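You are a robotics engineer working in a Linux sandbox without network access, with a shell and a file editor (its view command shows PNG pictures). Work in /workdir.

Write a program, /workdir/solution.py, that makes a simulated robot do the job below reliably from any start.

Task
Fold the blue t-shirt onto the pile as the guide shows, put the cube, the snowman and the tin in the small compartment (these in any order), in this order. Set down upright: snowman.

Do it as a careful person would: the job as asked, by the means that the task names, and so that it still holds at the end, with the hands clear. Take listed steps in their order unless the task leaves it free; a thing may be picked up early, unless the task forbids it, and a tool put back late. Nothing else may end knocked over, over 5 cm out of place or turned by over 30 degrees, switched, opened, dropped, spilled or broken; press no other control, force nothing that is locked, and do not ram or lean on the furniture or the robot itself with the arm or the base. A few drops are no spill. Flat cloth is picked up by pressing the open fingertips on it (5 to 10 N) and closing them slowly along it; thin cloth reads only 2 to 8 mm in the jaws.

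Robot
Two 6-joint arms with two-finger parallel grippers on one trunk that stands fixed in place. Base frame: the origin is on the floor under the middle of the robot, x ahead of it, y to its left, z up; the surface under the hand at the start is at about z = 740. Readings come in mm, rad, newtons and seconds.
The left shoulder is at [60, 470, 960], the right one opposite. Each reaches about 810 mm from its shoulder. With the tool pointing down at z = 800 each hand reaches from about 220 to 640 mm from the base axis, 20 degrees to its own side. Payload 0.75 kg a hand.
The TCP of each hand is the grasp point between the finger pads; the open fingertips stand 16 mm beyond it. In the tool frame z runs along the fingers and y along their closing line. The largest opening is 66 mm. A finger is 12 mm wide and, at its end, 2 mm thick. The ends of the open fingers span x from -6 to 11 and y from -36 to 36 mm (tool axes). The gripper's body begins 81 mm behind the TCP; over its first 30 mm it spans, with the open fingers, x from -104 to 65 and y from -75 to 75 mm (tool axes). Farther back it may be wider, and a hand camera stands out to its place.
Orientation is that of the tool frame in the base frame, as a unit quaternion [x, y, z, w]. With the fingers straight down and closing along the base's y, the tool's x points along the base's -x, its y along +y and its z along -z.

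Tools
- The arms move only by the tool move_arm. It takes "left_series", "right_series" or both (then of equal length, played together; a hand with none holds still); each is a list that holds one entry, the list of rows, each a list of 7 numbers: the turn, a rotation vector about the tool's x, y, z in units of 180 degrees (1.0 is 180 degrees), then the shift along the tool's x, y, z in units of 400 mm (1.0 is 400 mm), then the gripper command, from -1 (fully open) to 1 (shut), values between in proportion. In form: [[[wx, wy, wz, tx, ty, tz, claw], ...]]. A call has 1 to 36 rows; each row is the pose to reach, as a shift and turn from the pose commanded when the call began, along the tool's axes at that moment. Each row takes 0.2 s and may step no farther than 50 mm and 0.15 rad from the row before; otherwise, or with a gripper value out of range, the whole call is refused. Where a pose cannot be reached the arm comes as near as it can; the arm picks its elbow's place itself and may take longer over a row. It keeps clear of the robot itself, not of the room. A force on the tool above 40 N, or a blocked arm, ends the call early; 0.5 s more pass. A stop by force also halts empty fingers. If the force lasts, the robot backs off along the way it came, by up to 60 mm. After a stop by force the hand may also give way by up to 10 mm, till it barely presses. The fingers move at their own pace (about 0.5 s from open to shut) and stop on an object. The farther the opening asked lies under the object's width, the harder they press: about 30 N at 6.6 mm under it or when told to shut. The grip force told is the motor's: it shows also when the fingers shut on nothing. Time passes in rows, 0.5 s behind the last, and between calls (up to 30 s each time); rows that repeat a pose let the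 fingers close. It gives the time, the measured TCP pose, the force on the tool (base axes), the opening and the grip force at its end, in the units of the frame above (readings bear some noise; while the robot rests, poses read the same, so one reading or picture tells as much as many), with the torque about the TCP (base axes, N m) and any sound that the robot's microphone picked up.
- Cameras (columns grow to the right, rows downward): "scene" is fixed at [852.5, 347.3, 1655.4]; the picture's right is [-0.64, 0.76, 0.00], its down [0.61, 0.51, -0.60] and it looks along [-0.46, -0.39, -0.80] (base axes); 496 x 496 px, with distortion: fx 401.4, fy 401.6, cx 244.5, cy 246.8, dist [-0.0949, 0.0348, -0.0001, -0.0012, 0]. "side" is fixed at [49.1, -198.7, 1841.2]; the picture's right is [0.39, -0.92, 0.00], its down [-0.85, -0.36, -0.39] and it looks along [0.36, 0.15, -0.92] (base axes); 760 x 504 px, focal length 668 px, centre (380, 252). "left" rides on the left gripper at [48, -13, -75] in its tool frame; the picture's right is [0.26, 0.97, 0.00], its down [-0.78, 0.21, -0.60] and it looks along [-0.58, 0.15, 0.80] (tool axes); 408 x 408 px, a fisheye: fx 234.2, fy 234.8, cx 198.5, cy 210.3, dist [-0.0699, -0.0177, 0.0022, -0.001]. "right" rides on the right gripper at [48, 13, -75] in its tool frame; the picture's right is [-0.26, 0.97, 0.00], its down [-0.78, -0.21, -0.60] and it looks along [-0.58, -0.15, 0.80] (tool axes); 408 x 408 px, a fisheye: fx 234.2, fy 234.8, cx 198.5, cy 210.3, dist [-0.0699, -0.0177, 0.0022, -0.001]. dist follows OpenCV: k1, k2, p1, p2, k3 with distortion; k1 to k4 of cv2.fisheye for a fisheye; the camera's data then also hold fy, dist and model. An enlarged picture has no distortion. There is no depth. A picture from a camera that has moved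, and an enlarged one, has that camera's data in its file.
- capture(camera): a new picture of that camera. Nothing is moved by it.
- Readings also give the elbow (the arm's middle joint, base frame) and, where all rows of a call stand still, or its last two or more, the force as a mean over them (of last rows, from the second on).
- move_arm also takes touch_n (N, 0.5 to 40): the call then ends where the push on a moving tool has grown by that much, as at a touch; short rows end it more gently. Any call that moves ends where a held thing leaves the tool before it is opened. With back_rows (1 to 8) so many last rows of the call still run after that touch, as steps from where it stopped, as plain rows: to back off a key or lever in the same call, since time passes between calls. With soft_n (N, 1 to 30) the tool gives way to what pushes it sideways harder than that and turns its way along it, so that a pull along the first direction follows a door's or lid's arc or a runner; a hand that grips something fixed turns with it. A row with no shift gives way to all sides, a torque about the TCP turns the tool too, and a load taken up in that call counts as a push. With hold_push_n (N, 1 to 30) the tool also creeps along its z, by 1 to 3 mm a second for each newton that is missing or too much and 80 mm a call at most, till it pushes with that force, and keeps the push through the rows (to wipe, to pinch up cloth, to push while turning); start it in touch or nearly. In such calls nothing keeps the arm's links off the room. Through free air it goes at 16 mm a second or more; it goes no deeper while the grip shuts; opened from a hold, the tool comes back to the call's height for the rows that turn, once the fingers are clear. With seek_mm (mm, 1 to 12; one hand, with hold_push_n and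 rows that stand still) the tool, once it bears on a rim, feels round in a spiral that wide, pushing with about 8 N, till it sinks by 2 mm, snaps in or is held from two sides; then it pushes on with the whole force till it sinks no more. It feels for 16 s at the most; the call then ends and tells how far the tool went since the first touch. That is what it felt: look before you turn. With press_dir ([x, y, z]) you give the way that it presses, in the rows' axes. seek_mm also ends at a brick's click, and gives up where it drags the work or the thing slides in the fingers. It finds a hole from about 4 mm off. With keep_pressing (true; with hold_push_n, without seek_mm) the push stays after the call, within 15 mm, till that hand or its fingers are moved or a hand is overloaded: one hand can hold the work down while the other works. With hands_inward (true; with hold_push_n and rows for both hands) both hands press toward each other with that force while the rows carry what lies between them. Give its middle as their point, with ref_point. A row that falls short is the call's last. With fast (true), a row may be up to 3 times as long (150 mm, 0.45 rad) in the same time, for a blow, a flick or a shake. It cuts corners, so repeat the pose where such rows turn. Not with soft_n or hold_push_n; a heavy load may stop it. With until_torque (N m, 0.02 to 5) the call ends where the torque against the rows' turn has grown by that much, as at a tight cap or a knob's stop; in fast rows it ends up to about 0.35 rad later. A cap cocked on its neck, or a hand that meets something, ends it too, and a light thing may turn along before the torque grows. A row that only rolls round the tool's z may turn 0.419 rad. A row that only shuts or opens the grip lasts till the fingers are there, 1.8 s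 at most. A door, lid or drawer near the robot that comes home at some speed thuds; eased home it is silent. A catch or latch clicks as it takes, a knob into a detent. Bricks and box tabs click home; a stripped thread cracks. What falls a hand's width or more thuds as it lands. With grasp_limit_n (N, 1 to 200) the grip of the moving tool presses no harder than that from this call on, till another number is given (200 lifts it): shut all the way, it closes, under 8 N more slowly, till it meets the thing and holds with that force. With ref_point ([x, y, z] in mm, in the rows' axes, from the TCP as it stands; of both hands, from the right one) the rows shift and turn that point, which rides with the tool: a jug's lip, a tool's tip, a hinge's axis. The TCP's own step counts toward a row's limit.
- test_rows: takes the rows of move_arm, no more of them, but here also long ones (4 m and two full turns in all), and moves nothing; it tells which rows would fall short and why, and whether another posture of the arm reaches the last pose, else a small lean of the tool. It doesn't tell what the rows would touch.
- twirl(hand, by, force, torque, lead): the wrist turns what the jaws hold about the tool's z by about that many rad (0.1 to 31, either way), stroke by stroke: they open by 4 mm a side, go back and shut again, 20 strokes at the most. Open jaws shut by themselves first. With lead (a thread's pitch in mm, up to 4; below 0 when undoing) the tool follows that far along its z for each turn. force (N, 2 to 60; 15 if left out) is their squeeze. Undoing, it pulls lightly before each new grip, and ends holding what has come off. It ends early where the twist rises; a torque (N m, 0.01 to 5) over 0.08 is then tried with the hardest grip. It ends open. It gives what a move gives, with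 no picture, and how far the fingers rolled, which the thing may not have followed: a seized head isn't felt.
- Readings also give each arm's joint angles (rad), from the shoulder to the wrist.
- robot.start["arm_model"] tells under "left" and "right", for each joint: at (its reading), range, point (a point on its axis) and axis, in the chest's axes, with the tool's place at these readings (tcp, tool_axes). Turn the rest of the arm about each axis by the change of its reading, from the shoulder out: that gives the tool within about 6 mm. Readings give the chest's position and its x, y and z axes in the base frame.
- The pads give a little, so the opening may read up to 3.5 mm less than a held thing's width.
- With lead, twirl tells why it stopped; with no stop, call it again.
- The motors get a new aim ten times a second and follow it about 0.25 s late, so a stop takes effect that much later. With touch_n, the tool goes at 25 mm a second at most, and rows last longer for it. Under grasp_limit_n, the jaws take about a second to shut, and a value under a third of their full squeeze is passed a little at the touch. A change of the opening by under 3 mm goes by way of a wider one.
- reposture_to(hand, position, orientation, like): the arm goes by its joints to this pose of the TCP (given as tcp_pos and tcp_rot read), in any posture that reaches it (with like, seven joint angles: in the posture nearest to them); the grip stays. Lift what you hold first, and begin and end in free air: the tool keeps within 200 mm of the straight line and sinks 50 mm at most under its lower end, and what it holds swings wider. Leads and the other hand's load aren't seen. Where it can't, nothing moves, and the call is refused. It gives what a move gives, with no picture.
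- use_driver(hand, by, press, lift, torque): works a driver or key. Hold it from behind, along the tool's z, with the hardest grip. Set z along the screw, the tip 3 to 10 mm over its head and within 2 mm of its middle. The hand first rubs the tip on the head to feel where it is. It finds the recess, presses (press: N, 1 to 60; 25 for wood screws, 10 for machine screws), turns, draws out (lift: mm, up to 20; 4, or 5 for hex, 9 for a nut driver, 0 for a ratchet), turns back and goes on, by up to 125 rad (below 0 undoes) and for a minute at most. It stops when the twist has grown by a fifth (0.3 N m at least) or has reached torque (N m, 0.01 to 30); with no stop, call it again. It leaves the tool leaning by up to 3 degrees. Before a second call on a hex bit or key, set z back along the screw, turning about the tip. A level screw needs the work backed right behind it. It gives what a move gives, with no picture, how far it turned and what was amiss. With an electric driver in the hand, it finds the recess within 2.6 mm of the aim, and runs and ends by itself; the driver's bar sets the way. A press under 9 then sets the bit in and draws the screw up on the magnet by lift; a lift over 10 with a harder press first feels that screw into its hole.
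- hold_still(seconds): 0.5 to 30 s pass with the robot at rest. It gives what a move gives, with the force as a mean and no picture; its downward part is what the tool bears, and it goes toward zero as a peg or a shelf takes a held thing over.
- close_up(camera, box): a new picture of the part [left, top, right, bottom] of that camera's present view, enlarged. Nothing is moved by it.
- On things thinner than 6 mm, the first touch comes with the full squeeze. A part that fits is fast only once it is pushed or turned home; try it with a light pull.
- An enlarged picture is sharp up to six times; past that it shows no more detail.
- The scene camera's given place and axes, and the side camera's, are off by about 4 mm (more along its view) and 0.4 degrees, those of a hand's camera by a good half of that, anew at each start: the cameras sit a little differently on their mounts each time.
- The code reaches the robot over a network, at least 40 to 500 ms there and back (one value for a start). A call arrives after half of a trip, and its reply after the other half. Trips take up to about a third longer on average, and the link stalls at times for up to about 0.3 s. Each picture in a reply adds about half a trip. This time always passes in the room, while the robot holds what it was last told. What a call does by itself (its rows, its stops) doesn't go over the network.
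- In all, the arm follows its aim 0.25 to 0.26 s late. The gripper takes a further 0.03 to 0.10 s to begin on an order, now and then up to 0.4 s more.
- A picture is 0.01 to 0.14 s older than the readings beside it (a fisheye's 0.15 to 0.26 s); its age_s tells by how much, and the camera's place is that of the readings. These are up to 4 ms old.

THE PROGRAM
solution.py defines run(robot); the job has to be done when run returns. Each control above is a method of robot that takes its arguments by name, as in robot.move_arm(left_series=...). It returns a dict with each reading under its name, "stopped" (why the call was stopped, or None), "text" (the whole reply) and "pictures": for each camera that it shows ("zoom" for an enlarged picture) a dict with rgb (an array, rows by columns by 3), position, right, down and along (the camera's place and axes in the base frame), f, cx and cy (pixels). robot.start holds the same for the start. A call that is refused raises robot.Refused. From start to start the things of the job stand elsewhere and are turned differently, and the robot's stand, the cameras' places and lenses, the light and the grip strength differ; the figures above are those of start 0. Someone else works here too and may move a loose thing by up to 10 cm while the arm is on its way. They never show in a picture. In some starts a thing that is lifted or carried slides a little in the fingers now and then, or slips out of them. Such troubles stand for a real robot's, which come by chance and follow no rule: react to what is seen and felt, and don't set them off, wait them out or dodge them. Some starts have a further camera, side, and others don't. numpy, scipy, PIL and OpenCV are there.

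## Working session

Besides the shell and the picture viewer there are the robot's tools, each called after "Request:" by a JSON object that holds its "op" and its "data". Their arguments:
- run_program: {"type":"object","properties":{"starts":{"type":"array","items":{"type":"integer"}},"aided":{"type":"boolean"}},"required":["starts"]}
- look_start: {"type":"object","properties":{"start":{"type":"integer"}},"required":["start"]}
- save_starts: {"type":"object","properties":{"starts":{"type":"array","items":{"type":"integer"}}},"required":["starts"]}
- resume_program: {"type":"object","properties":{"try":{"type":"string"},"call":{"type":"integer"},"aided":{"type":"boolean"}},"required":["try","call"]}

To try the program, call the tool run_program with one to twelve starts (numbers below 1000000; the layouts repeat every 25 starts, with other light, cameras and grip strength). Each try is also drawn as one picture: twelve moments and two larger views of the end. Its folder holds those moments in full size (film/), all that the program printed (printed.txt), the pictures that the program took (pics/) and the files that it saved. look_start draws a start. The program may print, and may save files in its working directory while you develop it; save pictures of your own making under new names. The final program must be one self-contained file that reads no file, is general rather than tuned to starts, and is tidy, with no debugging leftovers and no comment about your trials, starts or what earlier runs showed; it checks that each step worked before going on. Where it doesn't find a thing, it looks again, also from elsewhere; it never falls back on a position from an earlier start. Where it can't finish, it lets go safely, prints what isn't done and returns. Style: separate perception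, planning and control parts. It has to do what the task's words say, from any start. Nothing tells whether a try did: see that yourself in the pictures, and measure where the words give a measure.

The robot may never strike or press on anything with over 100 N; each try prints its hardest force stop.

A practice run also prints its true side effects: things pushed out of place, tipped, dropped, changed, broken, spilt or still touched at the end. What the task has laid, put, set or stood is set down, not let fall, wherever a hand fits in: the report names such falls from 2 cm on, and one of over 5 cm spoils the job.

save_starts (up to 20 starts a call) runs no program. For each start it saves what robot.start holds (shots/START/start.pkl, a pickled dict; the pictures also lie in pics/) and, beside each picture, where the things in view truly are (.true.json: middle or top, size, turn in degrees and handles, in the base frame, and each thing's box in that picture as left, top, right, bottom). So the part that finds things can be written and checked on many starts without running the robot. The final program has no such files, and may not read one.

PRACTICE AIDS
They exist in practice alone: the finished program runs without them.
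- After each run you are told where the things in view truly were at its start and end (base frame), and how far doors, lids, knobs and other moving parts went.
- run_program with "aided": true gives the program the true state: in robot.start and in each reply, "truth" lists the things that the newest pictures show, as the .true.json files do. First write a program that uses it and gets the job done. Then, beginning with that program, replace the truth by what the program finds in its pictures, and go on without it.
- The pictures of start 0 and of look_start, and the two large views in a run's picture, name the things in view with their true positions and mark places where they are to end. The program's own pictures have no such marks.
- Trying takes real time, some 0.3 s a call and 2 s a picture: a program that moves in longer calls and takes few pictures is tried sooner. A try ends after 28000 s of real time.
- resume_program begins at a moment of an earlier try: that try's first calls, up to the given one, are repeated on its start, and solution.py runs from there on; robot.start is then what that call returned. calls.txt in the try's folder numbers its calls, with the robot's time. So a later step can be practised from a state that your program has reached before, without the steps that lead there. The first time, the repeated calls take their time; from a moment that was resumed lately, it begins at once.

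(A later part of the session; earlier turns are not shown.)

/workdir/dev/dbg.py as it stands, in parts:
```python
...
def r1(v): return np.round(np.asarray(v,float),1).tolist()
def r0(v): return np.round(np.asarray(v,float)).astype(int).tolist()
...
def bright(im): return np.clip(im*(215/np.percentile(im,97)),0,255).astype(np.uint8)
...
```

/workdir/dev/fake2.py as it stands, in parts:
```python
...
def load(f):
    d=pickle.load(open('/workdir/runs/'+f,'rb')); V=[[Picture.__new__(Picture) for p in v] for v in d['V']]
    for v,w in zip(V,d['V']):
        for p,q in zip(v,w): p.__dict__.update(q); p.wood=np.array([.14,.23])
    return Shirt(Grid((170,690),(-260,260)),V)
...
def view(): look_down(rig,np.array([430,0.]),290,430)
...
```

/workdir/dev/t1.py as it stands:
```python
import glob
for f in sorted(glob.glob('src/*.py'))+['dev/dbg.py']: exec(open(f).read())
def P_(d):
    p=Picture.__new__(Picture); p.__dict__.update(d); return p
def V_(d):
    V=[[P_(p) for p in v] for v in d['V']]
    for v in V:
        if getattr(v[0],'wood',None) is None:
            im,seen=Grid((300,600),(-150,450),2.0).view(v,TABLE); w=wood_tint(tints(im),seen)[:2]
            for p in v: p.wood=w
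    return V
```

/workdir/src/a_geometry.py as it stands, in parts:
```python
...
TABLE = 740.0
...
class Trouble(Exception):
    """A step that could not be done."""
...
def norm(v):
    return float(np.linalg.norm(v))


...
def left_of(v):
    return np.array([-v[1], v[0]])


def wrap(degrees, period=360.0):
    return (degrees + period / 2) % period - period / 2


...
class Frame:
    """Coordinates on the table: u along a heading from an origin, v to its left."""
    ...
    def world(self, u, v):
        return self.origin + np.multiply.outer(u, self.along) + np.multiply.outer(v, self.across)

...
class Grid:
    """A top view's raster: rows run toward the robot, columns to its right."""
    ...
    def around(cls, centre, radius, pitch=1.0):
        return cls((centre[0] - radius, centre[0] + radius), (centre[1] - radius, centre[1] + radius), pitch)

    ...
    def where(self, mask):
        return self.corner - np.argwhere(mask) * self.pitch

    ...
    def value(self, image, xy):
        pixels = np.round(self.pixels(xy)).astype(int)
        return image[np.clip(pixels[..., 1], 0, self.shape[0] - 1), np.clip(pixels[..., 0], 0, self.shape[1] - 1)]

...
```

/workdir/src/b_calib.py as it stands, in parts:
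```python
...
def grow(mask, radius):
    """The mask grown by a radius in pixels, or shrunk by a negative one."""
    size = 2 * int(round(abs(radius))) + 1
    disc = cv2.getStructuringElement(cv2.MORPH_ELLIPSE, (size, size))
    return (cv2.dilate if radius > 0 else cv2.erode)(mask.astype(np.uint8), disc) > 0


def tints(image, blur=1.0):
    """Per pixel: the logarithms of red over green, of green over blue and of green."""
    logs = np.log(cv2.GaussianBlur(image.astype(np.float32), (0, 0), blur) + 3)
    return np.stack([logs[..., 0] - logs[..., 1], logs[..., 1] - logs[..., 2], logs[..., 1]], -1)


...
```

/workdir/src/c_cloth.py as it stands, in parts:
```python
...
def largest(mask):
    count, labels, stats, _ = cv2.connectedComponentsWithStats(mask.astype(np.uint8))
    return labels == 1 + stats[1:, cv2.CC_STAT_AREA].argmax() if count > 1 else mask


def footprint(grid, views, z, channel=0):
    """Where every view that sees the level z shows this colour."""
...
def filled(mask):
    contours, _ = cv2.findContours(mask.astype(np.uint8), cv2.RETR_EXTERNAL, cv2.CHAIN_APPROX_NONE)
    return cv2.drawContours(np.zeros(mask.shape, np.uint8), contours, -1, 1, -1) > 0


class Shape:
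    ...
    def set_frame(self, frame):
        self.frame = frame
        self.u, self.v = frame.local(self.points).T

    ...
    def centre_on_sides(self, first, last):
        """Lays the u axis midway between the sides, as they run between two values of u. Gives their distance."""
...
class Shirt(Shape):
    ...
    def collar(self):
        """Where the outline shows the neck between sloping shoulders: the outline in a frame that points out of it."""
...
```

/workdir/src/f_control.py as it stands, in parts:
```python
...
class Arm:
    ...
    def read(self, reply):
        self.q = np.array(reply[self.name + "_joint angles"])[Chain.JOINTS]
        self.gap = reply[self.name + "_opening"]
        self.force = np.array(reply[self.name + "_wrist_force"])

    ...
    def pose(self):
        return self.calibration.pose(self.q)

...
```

View /workdir/tmp/m.png

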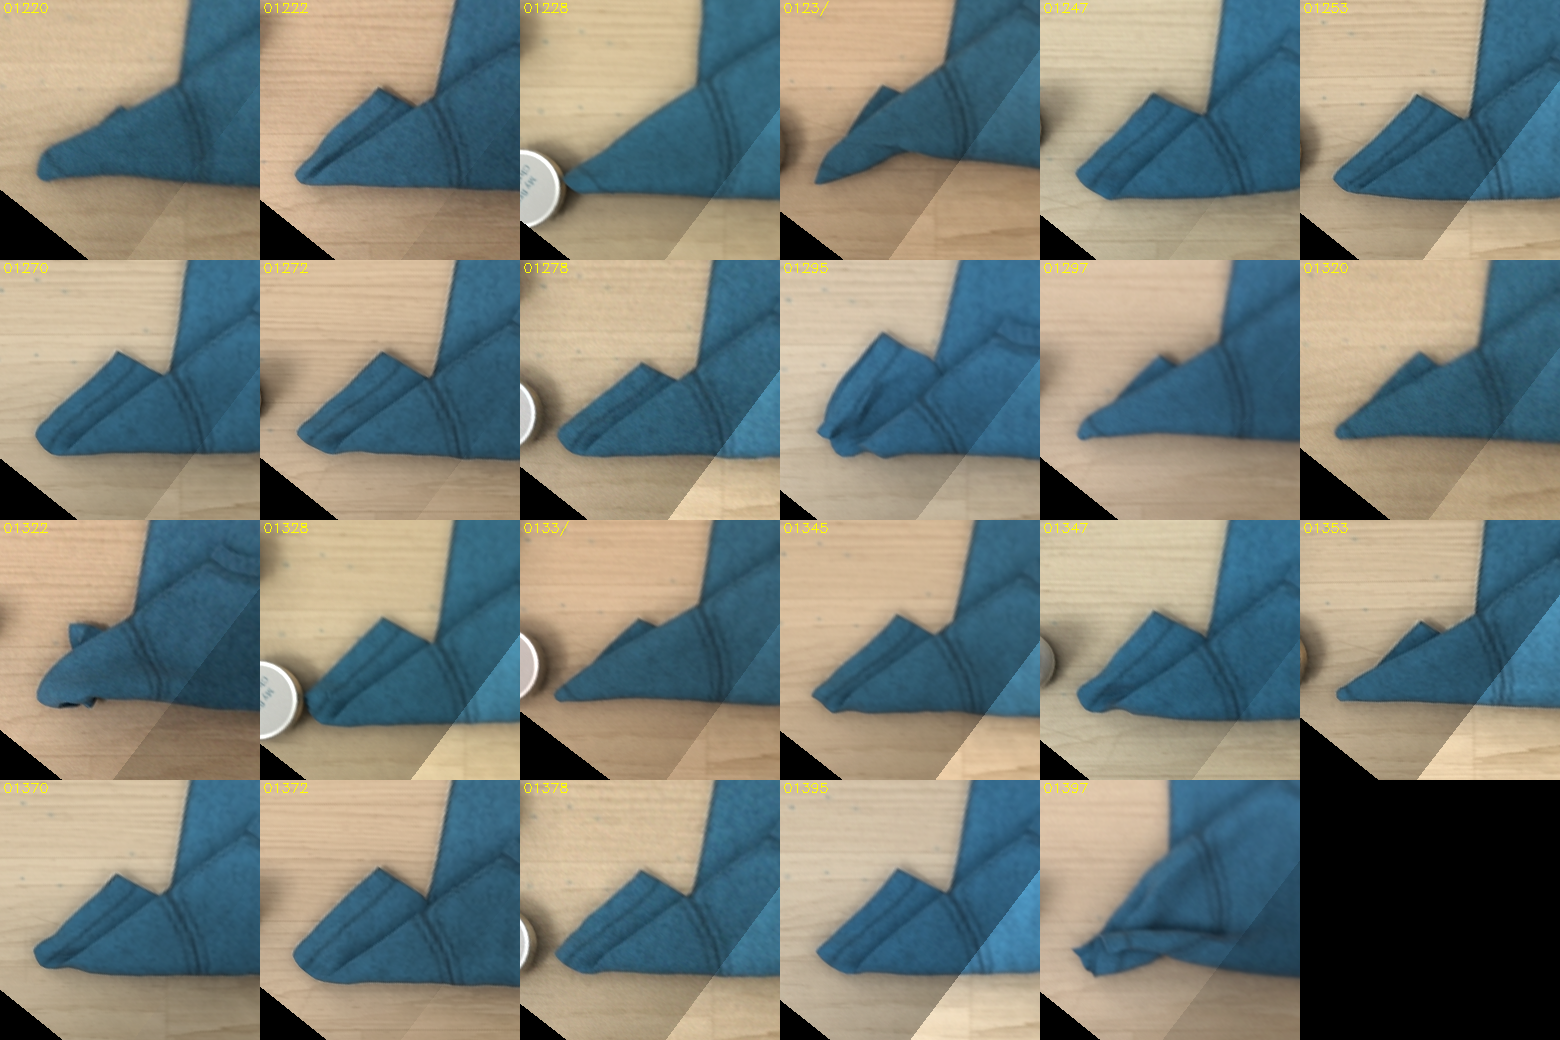

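```bash
cd /workdir
python3 - <<'E'
import json,numpy as np,glob
for n in range(25):
    T={}
    for f in glob.glob(f'/workdir/shots/{n}/pics/*.true.json'):
        for t in json.load(open(f))['things']: T[t['name']]=t
    h=T['brown gift hamper']; c=T.get('small compartment'); hc=np.array(h['centre'][:2]); a=np.array(c['top'][:2])-hc; d=np.linalg.norm(a); ang=np.degrees(np.arctan2(a[1],a[0])); yaw=(h['yaw']+90-ang+90)%180-90+ang
    A=np.array([[np.cos(np.radians(yaw)),np.sin(np.radians(yaw))],[-np.sin(np.radians(yaw)),np.cos(np.radians(yaw))]])
    out=[]
    for k in ('folded teal baby t-shirt','folded red baby t-shirt'):
        p=T[k]; out+=[np.round(A@(np.array(p['centre'][:2])-hc)).astype(int).tolist(),round((p['yaw']-h['yaw']+90)%180-90)]
    g=T['folding guide']
    print(n,hc,round(yaw),round(d),*out,'guide',g['centre'][:2],round((g['yaw']+180)%180-90), 'heap',T['blue baby t-shirt']['centre'][:2])
E
cat dev/v3.py
```

```text
0 [ 456. -377.] -18 114 [-48, -5] 2 [-38, -9] -1 guide [718.0, 19.0] 14 heap [438.0, 39.0]
exec(open('dev/t1.py').read())
ims=[]
for f in sys.argv[1:]:
    d=pickle.load(open(f,'rb')); V=V_(d); g=Grid((170,690),(-260,260)); im=bright(g.view(V[1],744)[0]); t=time.time()
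    try: s=Shirt(g,V)
    except Trouble as e: print(f,e); continue
    ok=len(s.points)>48000 and s.square_end((222,278),range(360)); px=g.pixels(s.points).astype(int); m=np.zeros(g.shape,np.uint8); m[px[:,1],px[:,0]]=1
    cv2.drawContours(im,cv2.findContours(m,0,1)[0],-1,(255,0,0),1)
    if ok: cv2.polylines(im,[g.pixels(s.frame.world(np.array([s.length,0,0,s.length]),np.array([1,1,-1,-1])*s.width/2)).astype(np.int32)],True,(255,255,0),1)
    for p,w in s.tips(): cv2.line(im,tuple(r0(g.pixels(p))),tuple(r0(g.pixels(p+20*w))),(0,255,0),2)
    print(f[5:],len(s.points),s.print_shows,ok and (r0([s.frame.angle,s.width,s.length,100*s.squareness]),[len(s.sleeve(k)) for k in (1,-1)]),round(time.time()-t,2))
    cv2.putText(im,f[5:-4],(4,20),0,0.7,(255,0,0),2); ims.append(cv2.resize(im,(320,320),interpolation=cv2.INTER_AREA))
while len(ims)%5: ims.append(ims[0]*0)
cv2.imwrite('tmp/m.png',np.vstack([np.hstack(ims[i:i+5]) for i in range(0,len(ims),5)])[...,::-1])Traceback (most recent call last):
  File "<stdin>", line 11, in <module>
KeyError: 'folding guide'
```

```bash
cd /workdir; cat > dev/v8.py <<'E'
exec(open('dev/t1.py').read())
cells=[]
for n in (3,20,22,24):
    d=pickle.load(open(f'runs/007_start{n}/views.pkl','rb'))
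    print(type(d), d.keys() if isinstance(d,dict) else len(d))
    for k,v in d.items():
        if k!='things': print(k,type(v),len(v), v[0]['rgb'].shape if isinstance(v,list) and isinstance(v[0],dict) else '')
E
python3 dev/v8.py; ls runs/007_start3 runs/007_start3/pics | head -70
```

```text
<class 'dict'> dict_keys(['V', 'things'])
V <class 'list'> 3 
<class 'dict'> dict_keys(['V', 'things'])
V <class 'list'> 3 
<class 'dict'> dict_keys(['V', 'things'])
V <class 'list'> 3 
<class 'dict'> dict_keys(['V', 'things'])
V <class 'list'> 3 
runs/007_start3:
calls.txt
film
film.png
hamper.jpg
log.txt
map.jpg
map.pkl
pics
printed.txt
solution.py
top.jpg
views.pkl

runs/007_start3/pics:
000_left.json
000_left.png
000_right.json
000_right.png
000_scene.json
000_scene.png
000_side.json
000_side.png
004_zoom.json
004_zoom.png
005_zoom.json
005_zoom.png
006_zoom.json
006_zoom.png
007_zoom.json
007_zoom.png
008_zoom.json
008_zoom.png
009_zoom.json
009_zoom.png
010_zoom.json
010_zoom.png
011_zoom.json
011_zoom.png
012_zoom.json
012_zoom.png
013_zoom.json
013_zoom.png
014_zoom.json
014_zoom.png
015_zoom.json
015_zoom.png
020_left.json
020_left.png
024_left.json
024_left.png
028_left.json
028_left.png
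032_left.json
032_left.png
036_left.json
036_left.png
040_left.json
040_left.png
044_left.json
044_left.png
048_left.json
048_left.png
054_right.json
054_right.png
058_right.json
058_right.png
062_right.json
062_right.png
066_right.json
```

```bash
cd /workdir; python3 - <<'E'
import json,numpy as np,glob
for n in range(25):
    T={}
    for f in glob.glob(f'/workdir/shots/{n}/pics/*.true.json'):
        for t in json.load(open(f))['things']: T[t['name']]=t
    try:
        h=T['brown gift hamper']; hc=np.array(h['centre'][:2]); yaw=(h['yaw']+180)%180-90
        A=np.array([[np.cos(np.radians(yaw)),np.sin(np.radians(yaw))],[-np.sin(np.radians(yaw)),np.cos(np.radians(yaw))]])
        out=[]
        for k in ('folded teal baby t-shirt','folded red baby t-shirt'):
            p=T.get(k)
            if p: out+=[np.round(A@(np.array(p['centre'][:2])-hc)).astype(int).tolist(),round((p['yaw']-h['yaw']+90)%180-90)]
        g=T.get('folding guide')
        print(n,hc.astype(int).tolist(),round(yaw),*out,'guide',g and (g['centre'][:2],round((g['yaw']+180)%180-90)), 'heap',T['blue baby t-shirt']['centre'][:2])
    except KeyError as e: print(n,e)
E
cat > dev/v8.py <<'E'
exec(open('dev/t1.py').read())
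cells=[]
for n in (3,20,22,24):
    d=pickle.load(open(f'runs/007_start{n}/views.pkl','rb')); h=d['things']['brown gift hamper']; g=Grid.around(h['centre'],200,1.0)
    V=[[P_(p) for p in (v if isinstance(v,list) else [v])] for v in d['V']]; print([[r0(p.position) for p in v] for v in V])
    m=pickle.load(open(f'runs/007_start{n}/map.pkl','rb')); S=[P_(p) for p in m['pics']]
    cells.append(np.vstack([bright(g.view(V[-1],764)[0]),bright(g.view(S,764)[0])]))
cv2.imwrite('tmp/m.png',np.hstack(cells)[...,::-1])
E
python3 dev/v8.py
```

```text
0 [456, -377] -18 [-48, -5] 2 [-38, -9] -1 guide ([718.0, 19.0], 14) heap [438.0, 39.0]
1 [499, -397] -26 [-48, -6] 2 [-40, -5] -1 guide None heap [435.0, -105.0]
2 'brown gift hamper'
3 [441, -369] 5 [-49, -5] 1 [-38, 1] -2 guide ([758.0, -106.0], -8) heap [404.0, -33.0]
4 [483, -377] 8 [-48, -4] 1 [-38, 4] -1 guide None heap [531.0, -68.0]
5 [468, -399] 10 [-49, -6] 1 [-38, 5] -1 guide None heap [485.0, -51.0]
6 [466, -473] 4 [-48, -5] 1 [-38, 2] -1 guide None heap [514.0, -40.0]
7 'brown gift hamper'
8 [543, -472] 4 [-47, -5] 1 [-38, 1] -1 guide None heap [637.0, -142.0]
9 [432, -458] 2 [-48, -5] 1 [-39, -1] -1 guide None heap [491.0, -120.0]
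10 [459, -381] -4 [-48, -5] 1 [-40, -5] -1 guide None heap [427.0, -124.0]
11 [510, -289] 4 [-49, -6] 2 [-38, 1] -1 guide None heap [391.0, -52.0]
12 'brown gift hamper'
13 [459, -405] 13 [-48, -5] 1 [-38, 5] -2 guide None heap [391.0, -77.0]
14 'brown gift hamper'
15 [468, -379] -8 [-49, -5] 1 [-40, -7] -2 guide None heap [476.0, -65.0]
16 [471, -377] 10 [-49, -6] 1 [-38, 5] -1 guide None heap [493.0, -101.0]
17 [456, -397] 8 [-48, -5] 1 [-38, 3] -1 guide None heap [454.0, -122.0]
18 [447, -459] -22 [-48, -6] 2 [-39, -7] -1 guide ([783.0, -121.0], -9) heap [415.0, -122.0]
19 [428, -338] -7 [-49, -5] 1 [-39, -7] -1 guide ([722.0, -98.0], 3) heap [360.0, 12.0]
20 [533, -410] -4 [-49, -5] 1 [-40, -5] -2 guide ([750.0, 15.0], -3) heap [393.0, -76.0]
21 [514, -328] 21 [-48, -5] 1 [-38, 4] -1 guide None heap [389.0, -43.0]
22 'brown gift hamper'
23 [505, -383] 3 [-47, -6] 2 [-38, 0] -1 guide None heap [462.0, -92.0]
24 [450, -310] -19 [-49, -5] 2 [-39, -8] -1 guide None heap [503.0, -9.0]
[[[301, 98, 1092], [301, 98, 1092]], [[289, -163, 1093], [289, -163, 1093]], [[435, -358, 1125], [435, -358, 1125]]]
[[[297, 60, 1089], [297, 60, 1089]], [[279, -194, 1091], [279, -194, 1091]], [[496, -404, 1118], [496, -404, 1118]]]
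[[[254, 112, 1088], [254, 112, 1088]], [[242, -166, 1089], [242, -166, 1089]], [[450, -377, 1117], [450, -377, 1117]]]
[[[383, 106, 1089], [383, 106, 1089]], [[376, -122, 1089], [376, -122, 1089]], [[439, -301, 1118], [439, -301, 1118]]]
```

View /workdir/tmp/m.png

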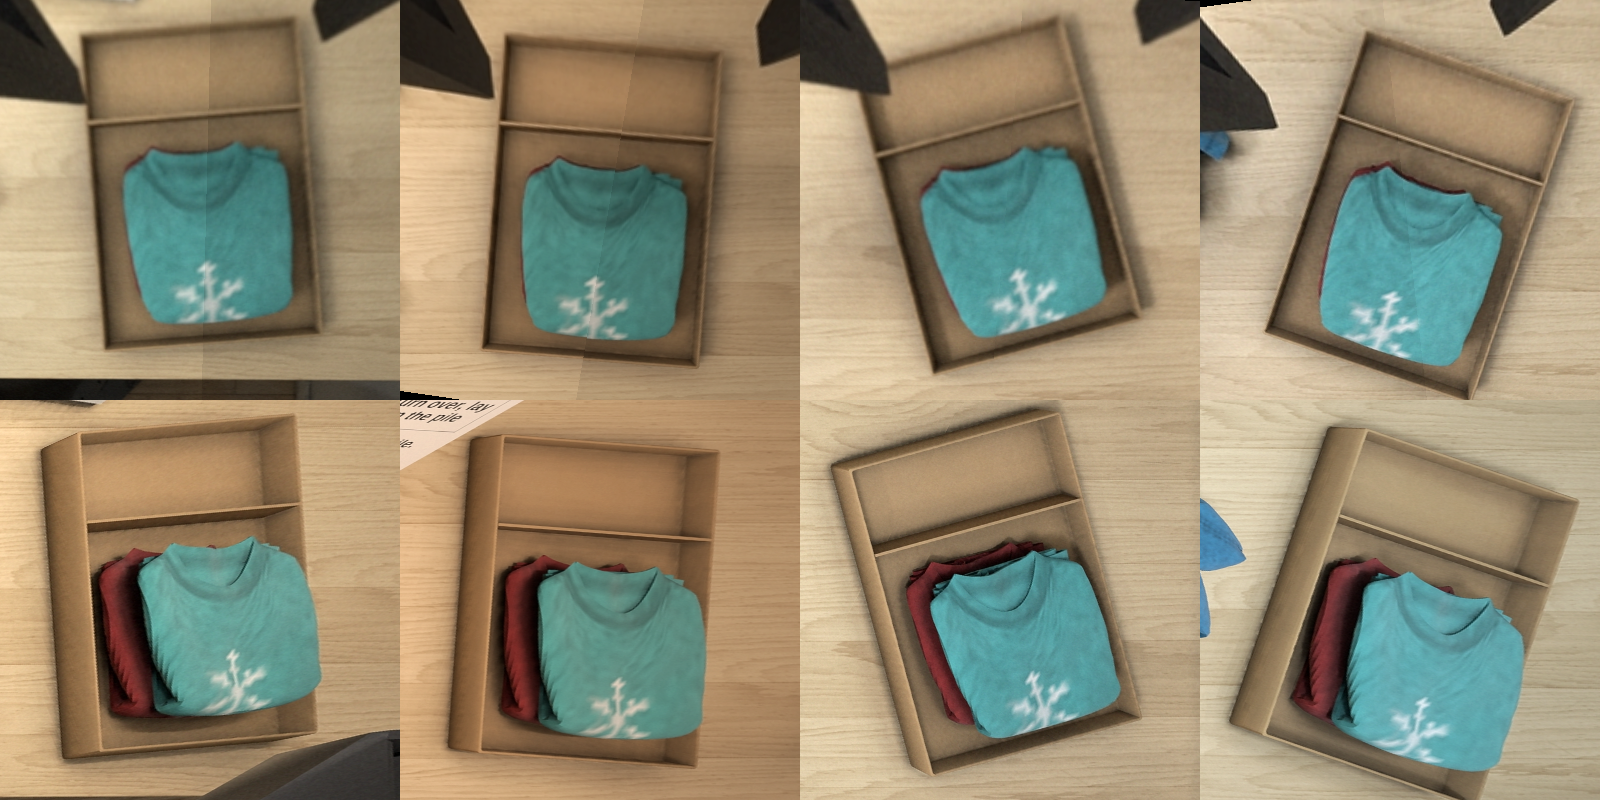

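```bash
cd /workdir; cat > src/d_things.py <<'E'
# ======================================================================================================================
# Perception: the hamper and its pile
# ======================================================================================================================

def pile_place(pictures, grid, with_shirt):
    """Roughly where the pile's top is."""
    top = footprint(grid, [pictures], Hamper.PILE_TOP, 1)
    if with_shirt:
        top |= footprint(grid, [pictures], Hamper.PILE_TOP, 0)
    top = filled(largest(grow(top, -4 / grid.pitch)))
    if top.sum() * grid.pitch ** 2 < 6000:
        raise Trouble("the pile is not in sight")
    return grid.where(top).mean(0)


class Hamper(Frame):
    """The hamper as seen from above. Its frame runs from its middle toward the small compartment."""

    LENGTH, WIDTH, FLOOR, RIM, PILE_TOP = 320.0, 220.0, TABLE + 4, TABLE + 24, TABLE + 44
    DIVIDER, COMPARTMENT, PILE = 70.0, 114.0, -48.0

    def __init__(self, pictures, pile):
        grid = Grid.around(pile, 260)
        image, seen = grid.view(pictures, self.RIM)
        light = tints(image)[..., 2]
        light[~seen | grow(light < np.median(light[seen]) - 1.3, 3)] = np.nan
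        rim, normals = self.rim(8.0)

        def contrast(pose, depth):
            frame = Frame(pose[:2], pose[2])
            outside, inside = [grid.value(light, frame.world(*(rim + d * normals).T)) for d in (depth, -depth)]
            return np.nan_to_num(np.clip(outside - inside, -0.25, 0.25)).mean()

        poses = [(*Frame(pile, angle).world(u - self.PILE, v), angle)
                 for angle in range(0, 360, 3) for u in (-16, -8, 0, 8, 16) for v in (-16, -8, 0, 8, 16)]
        best = np.array(max(poses, key=lambda pose: contrast(pose, 7.0)))
        for step, depth in ((2.0, 4.0), (1.0, 2.0), (0.4, 1.5)):
            poses = best + (np.array(list(np.ndindex(7, 7, 7))) - 3) * (step, step, step / 3)
            best = max(poses, key=lambda pose: contrast(pose, depth))
        self.contrast = contrast(best, 2.0)
        if self.contrast < 0.09:
            raise Trouble("the hamper's rim is not in sight")
        super().__init__(best[:2], best[2])

    @classmethod
    def rim(cls, pitch):
        """Points along the rim, as u and v, and the way out at each."""
        half, points, normals = np.array([cls.LENGTH, cls.WIDTH]) / 2, [], []
        for normal in np.array([(1, 0), (0, 1), (-1, 0), (0, -1)]):
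            reach = np.abs(left_of(normal)) @ half
            for along in np.arange(-reach, reach, pitch):
                points.append(normal * half + along * left_of(normal))
                normals.append(normal)
        return np.array(points), np.array(normals)


class Folded(Shape):
    """A folded garment's outline. Its frame runs from the middle of its bounds toward the collar."""

    def __init__(self, points, angle):
        super().__init__(points, Frame(points.mean(0), angle))
        self.centre_on_sides(self.u.min() + 25, self.u.max() - 45)
        low, high = np.percentile(self.u, [0.3, 99.9])
        self.set_frame(Frame(self.frame.world((low + high) / 2, 0), self.frame.angle))
        self.length, self.width = high - low, float(np.ptp(np.percentile(self.v, [0.5, 99.5])))


def pile_on(hamper, pictures):
    grid = Grid.around(hamper.world(Hamper.PILE, 0), 140)
    return Folded(grid.where(filled(largest(footprint(grid, [pictures], Hamper.PILE_TOP - 6, 1)))), hamper.angle)


E
cat > dev/v8.py <<'E'
exec(open('dev/t1.py').read())
for n in (3,20,22,24):
    d=pickle.load(open(f'runs/007_start{n}/views.pkl','rb')); h=d['things']['brown gift hamper']; t=d['things']['folded teal baby t-shirt']; V=V_(d)
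    m=pickle.load(open(f'runs/007_start{n}/map.pkl','rb')); S=V_(dict(V=[m['pics']]))[0]
    for p in V[-1]: p.wood=V[1][0].wood
    t0=time.time(); p0=pile_place(S,Grid((200,750),(-650,200),2.0),False); p=pile_place(V[-1],Grid.around(p0,220,2.0),False); H=Hamper(V[-1],p); P=pile_on(H,V[-1])
    print(n,r0(p0),r0(p),'H',r1(H.origin-h['centre'][:2]),r1(wrap(H.angle-h['yaw']-90,180)),round(H.contrast,2),'P',r1(P.frame.origin-t['centre'][:2]),r1(wrap(P.frame.angle-t['yaw']-90,180)),r0([P.length,P.width]),round(time.time()-t0,2))
E
python3 dev/v8.py
```

```text
3 [408, -359] [416, -379] H [16.8, 2.9] -0.5 0.17 P [15.8, -0.5] 0.5 [165, 155] 0.63
20 [488, -383] [490, -414] H [0.6, -4.9] -0.8 0.15 P [-0.5, -0.7] 0.7 [165, 153] 0.67
22 [424, -392] [421, -401] H [9.2, 0.1] -0.7 0.11 P [5.8, 3.8] 0.9 [163, 154] 0.68
24 [391, -306] [393, -320] H [-18.0, -22.2] 0.4 0.14 P [-16.3, -18.4] 0.4 [166, 154] 0.68
```

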